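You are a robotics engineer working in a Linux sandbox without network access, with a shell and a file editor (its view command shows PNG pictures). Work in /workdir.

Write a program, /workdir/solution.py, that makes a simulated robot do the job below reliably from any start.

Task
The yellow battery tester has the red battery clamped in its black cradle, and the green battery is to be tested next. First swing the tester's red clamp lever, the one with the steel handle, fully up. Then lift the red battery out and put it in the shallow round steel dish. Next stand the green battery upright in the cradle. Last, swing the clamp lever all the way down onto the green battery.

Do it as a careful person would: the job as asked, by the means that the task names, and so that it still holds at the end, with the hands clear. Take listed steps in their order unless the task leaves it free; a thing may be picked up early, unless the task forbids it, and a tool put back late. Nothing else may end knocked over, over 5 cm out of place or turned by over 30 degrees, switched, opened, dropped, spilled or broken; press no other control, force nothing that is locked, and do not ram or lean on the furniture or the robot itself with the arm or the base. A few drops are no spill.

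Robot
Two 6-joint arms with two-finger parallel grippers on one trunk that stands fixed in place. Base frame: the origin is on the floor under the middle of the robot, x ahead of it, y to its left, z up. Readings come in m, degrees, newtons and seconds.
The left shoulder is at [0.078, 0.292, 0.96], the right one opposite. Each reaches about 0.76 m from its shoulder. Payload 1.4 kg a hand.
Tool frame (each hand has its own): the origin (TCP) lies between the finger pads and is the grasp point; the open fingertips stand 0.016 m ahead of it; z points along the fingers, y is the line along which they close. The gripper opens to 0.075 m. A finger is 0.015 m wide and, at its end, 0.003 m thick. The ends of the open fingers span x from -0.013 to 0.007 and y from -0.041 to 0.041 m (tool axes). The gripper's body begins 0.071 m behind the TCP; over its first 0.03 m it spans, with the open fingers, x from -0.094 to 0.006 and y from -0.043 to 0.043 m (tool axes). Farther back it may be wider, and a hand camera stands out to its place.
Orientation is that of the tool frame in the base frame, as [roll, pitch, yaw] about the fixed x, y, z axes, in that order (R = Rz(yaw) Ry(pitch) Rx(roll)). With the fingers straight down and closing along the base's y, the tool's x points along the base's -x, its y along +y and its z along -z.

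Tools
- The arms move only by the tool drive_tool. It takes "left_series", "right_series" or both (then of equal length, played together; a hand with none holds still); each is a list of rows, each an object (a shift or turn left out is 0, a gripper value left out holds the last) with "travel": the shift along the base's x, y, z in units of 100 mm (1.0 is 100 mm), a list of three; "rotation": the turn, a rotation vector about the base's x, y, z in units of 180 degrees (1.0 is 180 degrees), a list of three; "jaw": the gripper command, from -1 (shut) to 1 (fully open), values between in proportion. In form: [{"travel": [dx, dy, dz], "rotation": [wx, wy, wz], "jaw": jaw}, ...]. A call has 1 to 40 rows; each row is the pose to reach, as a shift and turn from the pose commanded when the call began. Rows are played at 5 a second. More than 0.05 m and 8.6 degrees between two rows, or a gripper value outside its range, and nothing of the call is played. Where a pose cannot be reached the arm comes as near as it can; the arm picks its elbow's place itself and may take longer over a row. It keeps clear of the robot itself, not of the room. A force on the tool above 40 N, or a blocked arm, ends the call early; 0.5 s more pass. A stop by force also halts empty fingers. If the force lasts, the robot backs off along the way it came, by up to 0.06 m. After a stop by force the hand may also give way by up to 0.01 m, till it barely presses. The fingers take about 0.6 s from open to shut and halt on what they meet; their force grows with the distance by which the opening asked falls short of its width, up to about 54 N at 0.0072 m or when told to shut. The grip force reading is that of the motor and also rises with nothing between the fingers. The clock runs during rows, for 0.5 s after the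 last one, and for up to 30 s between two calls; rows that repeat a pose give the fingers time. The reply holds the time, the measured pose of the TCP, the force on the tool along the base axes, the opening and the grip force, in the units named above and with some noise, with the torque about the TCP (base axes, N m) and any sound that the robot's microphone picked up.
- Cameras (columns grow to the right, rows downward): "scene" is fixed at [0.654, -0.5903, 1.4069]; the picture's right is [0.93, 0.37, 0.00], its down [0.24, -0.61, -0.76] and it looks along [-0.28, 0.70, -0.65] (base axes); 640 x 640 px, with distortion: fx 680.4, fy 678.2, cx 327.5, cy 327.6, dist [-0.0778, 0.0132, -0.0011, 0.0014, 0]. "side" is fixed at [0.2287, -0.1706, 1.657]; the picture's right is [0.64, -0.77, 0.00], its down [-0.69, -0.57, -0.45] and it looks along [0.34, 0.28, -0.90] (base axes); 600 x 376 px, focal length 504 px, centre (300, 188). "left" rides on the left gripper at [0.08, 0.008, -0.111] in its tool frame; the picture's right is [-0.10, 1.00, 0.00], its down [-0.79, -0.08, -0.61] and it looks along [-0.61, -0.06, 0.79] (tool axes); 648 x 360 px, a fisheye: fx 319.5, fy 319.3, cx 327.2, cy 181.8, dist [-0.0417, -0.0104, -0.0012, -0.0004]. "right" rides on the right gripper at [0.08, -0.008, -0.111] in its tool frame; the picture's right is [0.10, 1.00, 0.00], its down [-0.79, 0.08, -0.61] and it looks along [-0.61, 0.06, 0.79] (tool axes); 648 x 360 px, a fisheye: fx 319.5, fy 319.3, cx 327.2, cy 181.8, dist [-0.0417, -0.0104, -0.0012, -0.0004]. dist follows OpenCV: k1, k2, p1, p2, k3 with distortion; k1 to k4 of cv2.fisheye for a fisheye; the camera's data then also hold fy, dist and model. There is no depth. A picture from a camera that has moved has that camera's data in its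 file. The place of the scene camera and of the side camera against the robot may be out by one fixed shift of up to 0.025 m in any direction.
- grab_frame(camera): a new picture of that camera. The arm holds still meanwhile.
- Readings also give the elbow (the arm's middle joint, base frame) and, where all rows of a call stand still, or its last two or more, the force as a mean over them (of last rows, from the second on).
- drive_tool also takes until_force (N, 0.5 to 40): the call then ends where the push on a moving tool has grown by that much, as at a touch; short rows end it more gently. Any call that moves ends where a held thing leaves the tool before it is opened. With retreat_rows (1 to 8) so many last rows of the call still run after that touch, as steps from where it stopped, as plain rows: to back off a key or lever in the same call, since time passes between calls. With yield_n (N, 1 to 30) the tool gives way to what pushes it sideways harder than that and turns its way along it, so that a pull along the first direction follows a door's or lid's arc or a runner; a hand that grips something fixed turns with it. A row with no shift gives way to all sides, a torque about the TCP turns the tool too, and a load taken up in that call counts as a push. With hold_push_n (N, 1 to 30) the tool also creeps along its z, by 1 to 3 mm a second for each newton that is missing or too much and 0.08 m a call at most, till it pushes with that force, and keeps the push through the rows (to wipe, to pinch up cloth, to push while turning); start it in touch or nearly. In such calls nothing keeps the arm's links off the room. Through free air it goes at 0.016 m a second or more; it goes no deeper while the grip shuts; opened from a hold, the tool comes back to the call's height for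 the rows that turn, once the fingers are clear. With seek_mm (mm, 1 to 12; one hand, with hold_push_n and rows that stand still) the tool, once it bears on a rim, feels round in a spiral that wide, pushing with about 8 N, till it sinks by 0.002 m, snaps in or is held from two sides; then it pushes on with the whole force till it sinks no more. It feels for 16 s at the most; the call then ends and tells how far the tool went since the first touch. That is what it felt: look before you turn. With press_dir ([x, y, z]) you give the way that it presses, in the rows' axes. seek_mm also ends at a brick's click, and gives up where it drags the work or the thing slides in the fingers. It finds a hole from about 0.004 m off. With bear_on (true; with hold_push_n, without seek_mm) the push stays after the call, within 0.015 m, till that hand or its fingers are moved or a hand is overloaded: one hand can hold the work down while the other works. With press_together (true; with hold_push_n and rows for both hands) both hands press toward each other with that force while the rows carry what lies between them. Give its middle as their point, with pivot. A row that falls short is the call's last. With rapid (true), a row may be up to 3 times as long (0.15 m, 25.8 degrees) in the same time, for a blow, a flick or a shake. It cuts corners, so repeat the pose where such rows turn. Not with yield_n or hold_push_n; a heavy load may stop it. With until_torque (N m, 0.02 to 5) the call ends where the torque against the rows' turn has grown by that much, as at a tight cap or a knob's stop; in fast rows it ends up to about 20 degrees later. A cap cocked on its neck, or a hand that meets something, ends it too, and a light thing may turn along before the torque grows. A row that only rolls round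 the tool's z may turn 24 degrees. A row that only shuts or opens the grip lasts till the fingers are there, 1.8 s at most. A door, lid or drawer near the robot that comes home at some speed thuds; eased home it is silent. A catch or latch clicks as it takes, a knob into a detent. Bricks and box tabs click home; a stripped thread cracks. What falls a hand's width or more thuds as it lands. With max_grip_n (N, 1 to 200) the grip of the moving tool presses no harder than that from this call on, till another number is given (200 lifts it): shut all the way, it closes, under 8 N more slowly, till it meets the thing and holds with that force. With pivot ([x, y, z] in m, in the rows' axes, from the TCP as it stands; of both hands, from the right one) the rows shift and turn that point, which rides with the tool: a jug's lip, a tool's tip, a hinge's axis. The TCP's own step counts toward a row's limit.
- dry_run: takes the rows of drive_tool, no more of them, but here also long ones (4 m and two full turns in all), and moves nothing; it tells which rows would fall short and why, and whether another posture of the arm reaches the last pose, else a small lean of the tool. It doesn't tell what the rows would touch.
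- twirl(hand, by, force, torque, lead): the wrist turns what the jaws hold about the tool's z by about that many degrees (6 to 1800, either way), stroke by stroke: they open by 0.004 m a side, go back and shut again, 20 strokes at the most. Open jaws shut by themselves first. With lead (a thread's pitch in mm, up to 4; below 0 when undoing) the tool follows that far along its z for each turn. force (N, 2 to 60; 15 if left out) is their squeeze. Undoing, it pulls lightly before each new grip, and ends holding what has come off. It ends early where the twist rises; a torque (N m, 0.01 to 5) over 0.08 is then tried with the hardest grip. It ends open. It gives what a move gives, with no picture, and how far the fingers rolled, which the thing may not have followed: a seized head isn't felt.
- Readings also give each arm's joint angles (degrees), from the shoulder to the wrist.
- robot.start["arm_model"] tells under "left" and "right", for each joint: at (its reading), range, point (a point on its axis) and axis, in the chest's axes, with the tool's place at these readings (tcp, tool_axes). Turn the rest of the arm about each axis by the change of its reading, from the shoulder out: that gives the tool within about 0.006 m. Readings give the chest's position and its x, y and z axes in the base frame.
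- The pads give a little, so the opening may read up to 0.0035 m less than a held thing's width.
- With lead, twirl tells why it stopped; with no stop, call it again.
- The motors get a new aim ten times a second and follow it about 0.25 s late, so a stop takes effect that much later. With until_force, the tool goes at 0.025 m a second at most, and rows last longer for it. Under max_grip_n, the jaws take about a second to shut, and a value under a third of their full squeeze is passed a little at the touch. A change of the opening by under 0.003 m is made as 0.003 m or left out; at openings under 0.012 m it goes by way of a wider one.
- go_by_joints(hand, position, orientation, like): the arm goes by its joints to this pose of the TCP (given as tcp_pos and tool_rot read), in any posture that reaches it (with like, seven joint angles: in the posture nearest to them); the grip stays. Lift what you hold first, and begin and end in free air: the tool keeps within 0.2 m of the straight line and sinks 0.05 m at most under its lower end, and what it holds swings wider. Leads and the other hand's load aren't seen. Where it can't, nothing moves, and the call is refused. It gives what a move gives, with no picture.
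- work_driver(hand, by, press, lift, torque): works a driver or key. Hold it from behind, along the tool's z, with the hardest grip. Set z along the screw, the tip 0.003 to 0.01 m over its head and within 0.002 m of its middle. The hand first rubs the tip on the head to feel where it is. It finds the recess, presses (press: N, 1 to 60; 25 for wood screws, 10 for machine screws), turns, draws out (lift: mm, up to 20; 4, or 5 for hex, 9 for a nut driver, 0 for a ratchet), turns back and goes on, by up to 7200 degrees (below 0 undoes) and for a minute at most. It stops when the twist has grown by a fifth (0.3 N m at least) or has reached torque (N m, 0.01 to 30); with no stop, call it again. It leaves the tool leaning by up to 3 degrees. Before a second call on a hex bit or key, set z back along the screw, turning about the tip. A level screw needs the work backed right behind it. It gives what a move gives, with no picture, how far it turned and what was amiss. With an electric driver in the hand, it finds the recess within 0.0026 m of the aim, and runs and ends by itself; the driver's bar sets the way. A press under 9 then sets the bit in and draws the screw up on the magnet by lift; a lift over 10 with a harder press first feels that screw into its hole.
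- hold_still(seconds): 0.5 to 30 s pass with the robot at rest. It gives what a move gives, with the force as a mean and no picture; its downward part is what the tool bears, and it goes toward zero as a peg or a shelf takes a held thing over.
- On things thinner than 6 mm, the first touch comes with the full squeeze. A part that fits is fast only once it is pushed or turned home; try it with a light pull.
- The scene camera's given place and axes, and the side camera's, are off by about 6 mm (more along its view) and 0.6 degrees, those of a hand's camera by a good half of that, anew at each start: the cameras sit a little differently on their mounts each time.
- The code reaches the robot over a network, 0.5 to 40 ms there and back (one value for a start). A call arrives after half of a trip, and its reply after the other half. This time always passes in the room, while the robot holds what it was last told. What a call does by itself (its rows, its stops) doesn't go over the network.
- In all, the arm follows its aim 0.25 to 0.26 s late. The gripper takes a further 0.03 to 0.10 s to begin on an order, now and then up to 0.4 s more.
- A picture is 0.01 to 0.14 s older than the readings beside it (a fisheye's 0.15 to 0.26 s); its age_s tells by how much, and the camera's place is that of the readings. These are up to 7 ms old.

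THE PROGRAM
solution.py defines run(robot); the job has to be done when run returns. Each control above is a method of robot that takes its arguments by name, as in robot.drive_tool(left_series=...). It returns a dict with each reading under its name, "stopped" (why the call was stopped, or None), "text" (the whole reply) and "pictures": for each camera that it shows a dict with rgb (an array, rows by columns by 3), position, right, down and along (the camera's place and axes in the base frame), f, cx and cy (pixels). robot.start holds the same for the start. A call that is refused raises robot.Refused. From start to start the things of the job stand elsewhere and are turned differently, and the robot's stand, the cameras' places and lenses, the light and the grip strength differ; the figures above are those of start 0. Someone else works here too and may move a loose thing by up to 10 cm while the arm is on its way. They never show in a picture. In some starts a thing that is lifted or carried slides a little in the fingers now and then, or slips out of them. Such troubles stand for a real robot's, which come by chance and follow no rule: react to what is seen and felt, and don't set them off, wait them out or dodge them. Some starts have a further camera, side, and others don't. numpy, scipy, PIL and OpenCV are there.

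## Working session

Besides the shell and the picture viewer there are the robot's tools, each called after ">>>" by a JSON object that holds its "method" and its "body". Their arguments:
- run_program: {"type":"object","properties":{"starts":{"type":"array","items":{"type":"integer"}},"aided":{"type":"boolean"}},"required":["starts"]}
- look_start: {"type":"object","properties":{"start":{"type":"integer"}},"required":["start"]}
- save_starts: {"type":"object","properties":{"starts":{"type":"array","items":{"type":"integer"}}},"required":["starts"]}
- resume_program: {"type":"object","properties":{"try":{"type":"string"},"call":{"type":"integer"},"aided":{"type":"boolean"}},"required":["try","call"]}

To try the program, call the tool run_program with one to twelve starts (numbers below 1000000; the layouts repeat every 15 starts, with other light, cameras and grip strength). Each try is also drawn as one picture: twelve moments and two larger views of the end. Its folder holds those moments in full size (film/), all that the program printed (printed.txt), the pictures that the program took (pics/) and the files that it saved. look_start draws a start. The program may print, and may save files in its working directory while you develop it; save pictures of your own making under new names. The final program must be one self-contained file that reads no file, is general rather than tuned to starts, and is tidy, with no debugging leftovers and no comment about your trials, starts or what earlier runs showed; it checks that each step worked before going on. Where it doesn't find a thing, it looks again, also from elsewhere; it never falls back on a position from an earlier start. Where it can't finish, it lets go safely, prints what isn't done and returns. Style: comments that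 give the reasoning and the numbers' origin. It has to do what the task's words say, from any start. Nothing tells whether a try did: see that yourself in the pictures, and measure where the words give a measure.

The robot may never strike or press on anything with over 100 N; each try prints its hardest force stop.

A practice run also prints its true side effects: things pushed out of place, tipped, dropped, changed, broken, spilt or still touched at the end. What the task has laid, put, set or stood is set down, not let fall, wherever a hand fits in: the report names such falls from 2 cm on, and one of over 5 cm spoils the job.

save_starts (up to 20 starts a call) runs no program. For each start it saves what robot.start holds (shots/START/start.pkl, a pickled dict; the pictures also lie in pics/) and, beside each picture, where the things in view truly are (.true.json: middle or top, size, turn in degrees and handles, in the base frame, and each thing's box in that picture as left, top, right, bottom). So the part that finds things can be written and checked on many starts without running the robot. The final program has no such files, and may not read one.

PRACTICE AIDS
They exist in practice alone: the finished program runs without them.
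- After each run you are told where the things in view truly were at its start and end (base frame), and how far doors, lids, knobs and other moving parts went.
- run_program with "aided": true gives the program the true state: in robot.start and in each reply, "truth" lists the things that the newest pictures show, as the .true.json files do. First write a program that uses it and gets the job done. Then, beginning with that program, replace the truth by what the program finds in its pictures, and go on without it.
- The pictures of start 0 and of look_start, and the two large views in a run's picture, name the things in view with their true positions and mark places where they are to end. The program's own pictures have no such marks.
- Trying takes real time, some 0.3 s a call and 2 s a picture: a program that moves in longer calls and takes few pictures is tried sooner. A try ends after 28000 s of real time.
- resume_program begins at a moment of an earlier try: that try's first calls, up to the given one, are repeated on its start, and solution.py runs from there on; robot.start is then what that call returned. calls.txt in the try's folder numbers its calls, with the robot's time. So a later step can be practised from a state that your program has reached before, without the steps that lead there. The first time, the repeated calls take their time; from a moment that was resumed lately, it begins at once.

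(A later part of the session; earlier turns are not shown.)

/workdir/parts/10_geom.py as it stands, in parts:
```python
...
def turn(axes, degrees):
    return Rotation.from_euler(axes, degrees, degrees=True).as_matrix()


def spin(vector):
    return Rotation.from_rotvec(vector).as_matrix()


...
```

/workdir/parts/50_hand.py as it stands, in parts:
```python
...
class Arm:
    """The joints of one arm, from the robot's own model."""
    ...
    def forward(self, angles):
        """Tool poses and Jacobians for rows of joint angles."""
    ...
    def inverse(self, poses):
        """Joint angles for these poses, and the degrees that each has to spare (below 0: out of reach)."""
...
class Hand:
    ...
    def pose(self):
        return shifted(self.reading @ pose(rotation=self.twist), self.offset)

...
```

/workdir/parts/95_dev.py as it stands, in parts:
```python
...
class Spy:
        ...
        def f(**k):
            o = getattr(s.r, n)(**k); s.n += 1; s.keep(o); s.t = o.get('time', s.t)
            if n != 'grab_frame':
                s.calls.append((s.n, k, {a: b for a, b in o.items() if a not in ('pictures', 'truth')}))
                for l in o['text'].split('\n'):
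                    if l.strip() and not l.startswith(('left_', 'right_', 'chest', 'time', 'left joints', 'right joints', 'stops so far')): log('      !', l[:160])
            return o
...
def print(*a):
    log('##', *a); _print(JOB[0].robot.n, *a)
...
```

```bash
cd /workdir; cat > ident2.py <<'E'
from dev import *
class Rb: pass
def data(run):
  st,log=pickle.load(open(run+'/calls.pkl','rb'));out={}
  for h in('left','right'):
    arm=Arm(st['arm_model'][h],pose(st['chest position'],np.transpose(st['chest axes'])))
    rd=lambda r:pose(r[h+'_tcp_pos'],turn('xyz',r[h+'_tool_rot']))
    C=rd(st);Cs=[];Ms=[];Ws=[];N=[];P=[]
    for n,k,r in log:
        if h+'_series' in k:
            rows=k[h+'_series'];f=lambda row:pose(C[:3,3]+np.array(row['travel'])/10,spin(np.array(row['rotation'])*np.pi)@C[:3,:3])
            prev=f(rows[-3]) if len(rows)>2 else C
            C=f(rows[-1])
        if r['stopped']: C=rd(r);continue
        if h+'_series' in k and np.abs(rows[-1]['travel']).sum()>0: Cs.append(C);Ms.append(rd(r));Ws.append(np.r_[r[h+'_ft_force'],r[h+'_ft_torque']]);N.append(n);P.append(prev)
    if not Cs: continue
    qc,qm,qp=arm.inverse(Cs)[0],arm.inverse(Ms)[0],arm.inverse(P)[0];J=arm.forward(qm)[1]
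    out[h]=(np.array(N),np.degrees(qc),np.degrees(qm),np.degrees(qc-qp),-np.einsum('nij,ni->nj',J,np.array(Ws)))
  return out
if __name__=='__main__':
  np.set_printoptions(precision=2)
  for run in sys.argv[2:]:
    N,qc,qm,dq,tq=data(run)[sys.argv[1]]
    for i in range(min(len(N),34)): print('%3d'%N[i],' '.join('%6.1f'%x for x in qm[i,1:4]),' | ',' '.join('%s%5.2f'%('^' if d>.05 else 'v' if d<-.05 else ' ',e) for d,e in zip(dq[i],qc[i]-qm[i])),' | ',' '.join('%5.2f'%x for x in tq[i]))
E
python3 ident2.py left runs/008_start13 runs/008_start8; python3 ident2.py right runs/008_start13
```

```text
  1   29.4   74.7   44.0  |   -0.26 v-1.18 ^ 0.41 v-0.34   0.45  -0.23  |  -0.35  0.77  2.06  1.62  0.16 -0.17
  2   28.3   74.3   44.4  |   -0.17 v-0.69 v-0.32 ^ 0.03   0.41 ^ 0.29  |  -0.23 -0.02  1.08  1.05  0.10 -0.08
  4   29.3   80.8   34.5  |   -0.19 ^ 0.67 ^-0.04 v 0.06  -0.23  -0.17  |  -0.48  0.64  0.77  0.38  0.12 -0.11
 18   26.2  106.2  -10.8  |  ^ 0.18 ^ 0.93 ^ 0.36 v-0.35 ^ 0.45 v-0.34  |   0.06  1.40  1.40  0.67  0.01 -0.06
 20   30.7  101.9  -10.7  |  v 0.01 ^ 0.62 v-0.55 ^ 0.37 ^ 0.73 v-0.18  |   0.56  0.17 -0.95 -0.55 -0.29  0.08
 21   30.6  101.6  -10.8  |  ^ 0.08 v-0.33  -0.34 v-0.36 ^ 0.36 ^ 0.27  |   0.04 -0.24 -0.66 -0.38 -0.04  0.05
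 23   32.6   99.6  -10.4  |  v-0.33 ^ 0.83 v-1.26 ^ 0.91 v-0.54 v-0.43  |   0.06  0.39 -0.78 -0.47 -0.19  0.01
 24   33.0   98.3   -9.8  |  v-0.18 ^ 0.67 v-0.75 ^ 0.73 v-0.39 v-0.45  |  -0.25 -0.51 -1.75 -0.95 -0.10 -0.02
 25   32.9   98.4   -9.9  |  ^ 0.03 v-0.25 ^ 0.33 v-0.01 ^ 0.14  -0.25  |   0.13  0.10  0.34  0.22 -0.02 -0.03
 26   32.9   98.9  -10.0  |  v-0.13 v-0.36 ^ 0.26 v 0.03 v-0.29 ^ 0.20  |  -0.40  0.09  0.67  0.39  0.19 -0.06
 28   34.4   92.1    1.1  |  v-0.23 ^ 0.37 v-0.97 ^ 0.46 v-0.81 ^-0.24  |  -0.06  0.08 -1.56 -0.86 -0.27  0.09
 29   37.2   83.4   13.1  |  v-0.16 ^ 0.27 v-1.52 ^ 0.54 v-0.30 ^ 0.06  |   0.41 -1.30 -2.19 -1.11 -0.27  0.06
 30   41.9   71.0   27.4  |  v-0.03 ^ 0.11 v-1.81 ^-0.13 v 0.22 ^ 0.20  |   0.44 -2.16 -2.58 -1.61 -0.08  0.06
 31   42.1   70.7   27.7  |    0.01  -0.05 ^-0.63  -0.49 v 0.16 v 0.09  |  -0.36 -0.91 -0.82 -0.52  0.17 -0.06
 33   36.4   74.9   29.5  |  ^ 0.12 v-0.70 ^ 0.05 ^ 0.79 ^ 0.48 ^ 0.41  |   0.17  0.00  0.98  0.91  0.01  0.03
 34   30.7   77.7   38.0  |    0.15  -1.19   0.91   0.01   0.24   0.26  |  -0.04  0.71  1.90  1.47  0.03 -0.08
 41   27.8   97.4    3.0  |  v-0.11 ^ 0.00 ^ 0.13 v-0.19 ^ 0.33 v-0.45  |  -0.23  0.54  0.90  0.50  0.14 -0.11
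 42   27.9   96.4    3.1  |  ^ 0.15 ^ 0.25 v 0.00 v-0.44 v-0.12 v-0.25  |  -0.25  0.28  0.78  0.45  0.07 -0.08
 44   31.6   94.1    1.4  |  v-0.23 ^ 0.69 v-0.76 v-0.34  -0.24  -0.16  |   0.27 -0.70 -1.71 -1.05 -0.13  0.09
 45   32.0   93.3    1.8  |   -0.17 ^ 0.73 v-0.65 ^ 0.16 ^ 0.40 ^ 0.45  |  -0.30  0.55 -0.50 -0.48 -0.01  0.07
 47   34.6   90.8    1.5  |  v-0.32 ^ 0.55 v-0.13 v-0.88 v-0.55 v-0.36  |  -0.17 -0.35 -1.34 -0.88 -0.05  0.03
 48   34.5   91.5    0.5  |  v-0.11 v-0.39 ^ 0.26 v-0.27 v-0.16 v-0.40  |  -0.56  0.05  1.04  0.70  0.21 -0.14
 49   34.6   91.3    0.9  |  ^ 0.02 v-0.53 v-0.69 ^ 0.17 ^ 0.03 v-0.30  |   0.21 -0.48 -0.43 -0.21 -0.03 -0.03
 51   37.0   83.2   11.5  |  v-0.09 ^ 0.38 v-0.81 ^ 0.32 v-0.09 ^ 0.27  |   0.42 -1.31 -2.12 -1.25 -0.25  0.14
 52   40.5   73.8   22.2  |  v-0.19 ^ 0.46 v-1.40 ^ 1.02 v-0.33 ^ 0.33  |  -0.33 -1.04 -2.06 -1.39  0.01  0.10
 53   40.5   73.8   22.2  |   -0.20   0.45 ^-0.74 v 0.23 ^-0.20   0.29  |  -0.16 -0.49 -1.09 -0.75 -0.08  0.09
 55   34.3   78.7   23.8  |  ^ 0.41 v-0.75 ^ 0.05 ^ 0.62 ^ 0.87 ^ 0.45  |   0.25 -0.43  0.26  0.43  0.02 -0.01
 56   29.6   80.9   35.2  |    0.23  -0.52  -0.51   0.94  -0.25   0.30  |   0.15  0.83  1.73  1.24 -0.10 -0.04
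 63   27.4  101.4   -2.6  |  ^ 0.30 ^ 0.60 ^ 0.22 v-0.35 ^ 0.62 v-0.14  |  -0.13  0.79  1.67  0.90  0.12  0.03
 65   32.1   97.4   -3.7  |  v-0.10 ^ 0.58 v-0.54 v-0.31   0.43  -0.11  |  -0.03 -0.28 -1.50 -0.93 -0.12  0.07
 67   34.6   94.7   -4.0  |  v-0.14 ^ 0.43 v-0.28  -0.27 v-0.19 v-0.17  |  -0.29  0.06 -0.88 -0.59 -0.05  0.04
 68   34.6   95.4   -3.9  |   -0.12 v-0.59 ^ 0.15 ^ 0.48   0.14 ^ 0.31  |  -0.97 -0.22 -0.16 -0.04  0.24 -0.06
 69   34.6   95.3   -3.9  |  ^-0.14 v-0.70 v-0.92 v 0.39 ^ 0.30 v-0.32  |   0.36 -1.59 -2.14 -1.10 -0.08  0.07
 70   34.5   95.1   -3.9  |  v-0.21 v-0.77 v-1.02 ^ 0.53 v-0.12 v-0.13  |  -0.09 -2.24 -2.21 -1.04  0.08 -0.02
  1   10.0   99.6   41.1  |   -0.10 ^ 0.33 ^ 0.50 v-0.36  -0.03  -0.33  |  -0.37  0.62  0.88  0.42  0.17 -0.08
  3   16.7   99.9   34.9  |   -0.28 ^ 0.66 ^ 0.35 v-0.51  -0.31  -0.21  |  -0.20  0.58  0.66  0.25  0.04 -0.03
 15   14.0  122.1   -7.2  |  ^ 0.21 ^ 0.56 ^ 0.44 v-0.56 ^ 0.34 v-0.40  |   0.59  0.35 -0.33 -0.24 -0.27  0.07
 17   19.3  118.7   -9.9  |  v-0.17 ^ 0.65 v-0.54 v-0.60 v-0.10 v-0.32  |  -0.10  0.38 -0.64 -0.45 -0.11  0.02
 19   21.7  116.7  -10.7  |  v-0.18 ^ 0.63 v-0.58 v-0.50 v-0.19 v-0.15  |  -0.31 -0.10 -1.10 -0.65 -0.03  0.06
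 21   22.4  110.8   -0.7  |  v-0.26 ^ 0.76 v-0.75 ^ 0.41 v-0.79 ^ 0.02  |   0.07  0.15 -1.38 -0.87 -0.19 -0.05
 22   23.7  104.6    8.8  |  v-0.24 ^ 1.16 v-1.23 ^ 0.48 v-0.79 ^-0.06  |   0.15  0.31 -1.12 -0.83 -0.28  0.02
 23   26.5   96.5   19.4  |  v-0.24 ^ 1.28 v-0.91 ^-0.52 v-0.78 ^-0.13  |   0.03  0.06 -1.71 -1.31 -0.12  0.03
 24   26.4   96.5   19.4  |  ^-0.19 v 0.69 ^-0.28  -0.51 ^-0.44  -0.10  |   0.16  0.43 -0.66 -0.64 -0.12  0.02
 26   20.7   99.7   22.6  |  ^ 0.25 v-0.50 ^-0.14 ^ 1.02 ^ 0.40 ^ 0.44  |  -0.18  0.27  1.38  1.03  0.14 -0.06
 27   17.8   99.6   35.2  |    0.01  -0.70  -0.18   0.61  -0.57   0.36  |   0.65  0.05  0.24  0.17 -0.28  0.05
 28   17.6   98.9   35.0  |  v-0.09 v-0.67 v-0.51 v 0.01 v-0.49 v-0.01  |  -0.08 -1.11 -1.26 -0.52  0.06  0.01
 33   14.9  118.3   -0.3  |  ^ 0.24 ^ 0.62 ^ 0.51 v-0.87 ^ 0.42 v-0.52  |   0.02  1.36  1.23  0.48 -0.11 -0.00
 35   20.6  115.1   -4.2  |  v-0.32 ^ 0.61 v-0.67 v-0.29 v-0.36 v-0.08  |  -0.01 -0.08 -1.27 -0.81 -0.13  0.06
 37   22.9  113.5   -5.4  |  v-0.06 ^ 0.74 v-0.73 v-0.23 v-0.25 v 0.22  |  -0.22  0.12 -0.95 -0.65 -0.08  0.06
 38   22.9  113.2   -5.1  |  ^ 0.12 ^ 0.79 v-0.54 ^ 0.26 ^ 0.17 ^ 0.56  |   0.15 -0.45 -1.37 -0.75 -0.12  0.09
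 39   23.0  113.5   -5.1  |    0.16 ^ 0.72 ^ 0.26 ^ 0.55 v-0.16 ^ 0.39  |   0.05  0.44  0.11 -0.00 -0.10  0.07
 41   23.1  112.5   -2.7  |  v-0.16 v-0.74 v-1.12 ^-0.64 ^ 1.20 v-0.73  |   0.46 -1.65 -1.52 -0.64  0.01 -0.05
 44   23.1  110.8   -0.6  |   -0.30 v-1.23 v-0.81 ^-1.56 ^ 1.34 v-0.59  |  -1.16 -0.63 -0.06  0.08  0.59 -0.20
 47   23.0  109.9   -0.0  |  v-0.46 v-1.48 v-1.27 v-2.62 v 0.77  -0.22  |  -0.20 -1.73 -1.50 -0.66  0.28  0.01
 50   23.1  108.3    0.2  |  v-0.19  -1.52 v-1.25 ^-2.26 v 0.93 ^ 0.26  |   0.18 -2.31 -2.44 -1.15  0.08  0.07
 53   23.3  107.2    1.0  |  v-0.34 ^-0.54 v-1.70 ^-1.83 ^ 1.45 v-0.27  |  -0.26 -1.81 -2.51 -1.30  0.15  0.08
 56   23.8  105.6    2.3  |  v-0.26 ^-0.31 v-2.07 ^-2.21 v 1.13 v-0.39  |   0.31 -2.23 -3.14 -1.63 -0.11  0.09
 59   24.8  103.3    4.0  |  v-0.26 ^-0.29 v-1.78 ^-3.20 ^ 1.77 v-0.42  |  -0.35 -2.08 -3.36 -1.81  0.15 -0.01
 62   25.8  101.7    3.9  |  v-0.40 ^-0.31 v-1.83 v-3.93   1.48 v-0.50  |  -0.00 -1.72 -3.17 -1.79  0.02  0.06
 65   26.9  100.1    3.9  |  v-0.35 ^-0.32 v-1.90 v-4.09 v 0.80 v-0.57  |   0.16 -2.20 -3.22 -1.74 -0.02  0.07
 68   27.9   98.7    4.1  |  v-0.44 ^-0.33 v-2.01 ^-3.21 v 0.60 v-0.37  |   0.26 -2.22 -3.67 -2.04 -0.09  0.02
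 71   28.9   97.4    4.2  |  v-0.44 ^-0.17 v-2.15 ^-3.06 v 0.83  -0.25  |  -0.27 -1.90 -3.30 -1.86  0.02  0.04
 75   21.9  101.2    2.3  |  ^ 0.45 v-0.86 ^ 0.47 ^ 0.65 ^ 0.72 ^ 0.40  |   0.00  0.31  1.42  0.91  0.14 -0.07
 76   17.0   99.0   35.3  |    0.32 ^ 0.47 ^ 0.77 v-0.51  -0.14   0.36  |   0.06  0.39  0.31  0.04 -0.08  0.04
 85   -8.4  101.7   74.9  |   -0.46   0.49  -0.57   0.30  -0.44  -0.35  |  -0.09 -0.32 -1.20 -0.71  0.08 -0.12
 88   17.1   99.2   33.3  |    0.12 ^ 0.84 ^ 0.24 v-0.38   0.06  -0.01  |   0.56  1.09  1.14  0.39 -0.25  0.04
 98   21.4  104.1    5.2  |  v-0.21 ^ 0.56 ^ 0.29 v-0.42 ^ 0.25 v-0.30  |  -0.41  0.78  0.38  0.04  0.12 -0.03
 99   21.4  103.9    5.6  |  ^ 0.00 v-0.42 v-0.52 ^ 0.07 v-0.34 v-0.34  |   0.23 -0.72 -1.26 -0.68 -0.11  0.05
  6   41.2   65.9   30.4  |   -0.27  -1.27 ^ 1.03 v-0.94  -0.56  -0.22  |   0.52  1.09  2.56  2.00 -0.22  0.08
  8   41.5   72.5   20.2  |    0.04 ^ 1.14 ^ 0.29 v-0.48  -0.05   0.33  |   0.01  0.92  0.52  0.12  0.06  0.01
  9   43.2   72.4   20.3  |  v-0.19 ^ 0.91 v-0.77 ^ 0.31 v-0.40 v-0.03  |  -0.29 -1.03 -3.11 -2.32  0.21 -0.08
 10   43.2   71.8   20.7  |  ^-0.01 v-0.07 v-0.97 ^ 0.31 ^-0.03 v-0.34  |   0.07 -0.62 -0.65 -0.35  0.00 -0.04
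 12   55.4   61.7   17.9  |  ^ 0.12 ^ 0.84 v-0.59 v-0.53 ^ 0.07 ^ 0.23  |  -0.17 -0.59 -1.82 -1.48  0.16 -0.03
 14   56.9   64.7   13.3  |    0.09 ^ 0.97 ^-0.18 v-0.09 v-0.24   0.08  |   0.66  1.32  0.74  0.19 -0.15  0.04
 16   57.6   64.9   12.0  |    0.13 ^ 0.96 ^ 0.39 v-0.44 ^ 0.34 v-0.15  |   0.19  1.05  0.59  0.16  0.01 -0.03
 17   57.6   65.6   11.7  |   -0.01 ^ 3.77 ^ 2.31 ^ 8.19 ^ 1.02 ^ 0.14  |  -0.10  5.96  4.24  1.86  0.18  0.05
114   57.0   65.3   12.8  |   -0.04 v 0.26 v 0.39 v 0.00 v-0.22   0.19  |   0.07  0.15  0.22  0.15 -0.02  0.02
115   47.9   74.1   14.6  |  v-0.16 v-1.15 ^ 0.72  -0.65 v-0.35 v-0.19  |   0.38  0.54  1.74  1.27 -0.24  0.08
118  -16.6  104.5   76.2  |   -0.32   0.31  -0.52   0.05   0.17  -0.22  |  -0.37 -0.32 -0.81 -0.32  0.33 -0.15
123   41.4   72.4   19.6  |    0.20 ^ 0.71 ^ 1.25 v-0.61  -0.26  -0.17  |  -0.07  1.26  0.96  0.37  0.02 -0.00
124   42.5   73.4   20.1  |  ^ 0.24 ^ 0.65 ^ 0.34 ^-0.25 ^ 0.20  -0.08  |   0.16 -0.30 -0.91 -0.68 -0.02 -0.06
125   42.3   73.4   19.2  |    0.13 v-0.21 v-0.70 v-0.24 v-0.30 ^ 0.13  |   0.10 -0.59 -1.13 -0.80 -0.01 -0.01
127   54.3   63.5   16.4  |  ^ 0.30 ^ 1.09 v-0.96 v-0.47 ^ 0.60 ^ 0.41  |   0.01 -0.80 -2.00 -1.56  0.12 -0.04
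129   57.0   65.5   12.6  |    0.11 ^ 0.66 ^-0.09 v-0.41 ^-0.10 v-0.11  |   0.35  0.19 -0.80 -0.79  0.03 -0.06
130   56.9   64.7   13.2  |  v-0.15 v-0.28 v-0.29 ^-0.21 v-0.41 v-0.11  |  -0.32  0.07  0.19  0.13  0.09 -0.05
132   57.1   65.8   10.9  |   -0.15 ^ 0.73 ^ 0.28 v-0.11 v-0.48 ^ 0.18  |   0.14  0.83  0.04 -0.24  0.02 -0.01
133   57.1   66.4   11.1  |   -0.10 ^ 3.37 ^ 2.20 ^ 7.99 ^ 0.91 v-0.17  |   0.19  5.64  4.33  2.01  0.06  0.02
212   56.5   66.6   11.7  |   -0.12 v 0.07 v-0.40 v 0.31 v 0.38   0.00  |  -0.55 -0.47 -1.35 -0.99  0.25 -0.05
213   47.0   75.7   12.9  |  v-0.25 v-1.00 ^ 0.13   0.06 v-0.42 v-0.32  |  -0.17  0.25  1.47  1.11 -0.07 -0.01
215  -15.9  103.8   76.6  |   -0.49   0.27  -0.47   0.07  -0.03  -0.29  |  -0.61 -0.52 -1.66 -0.81  0.45 -0.15
```

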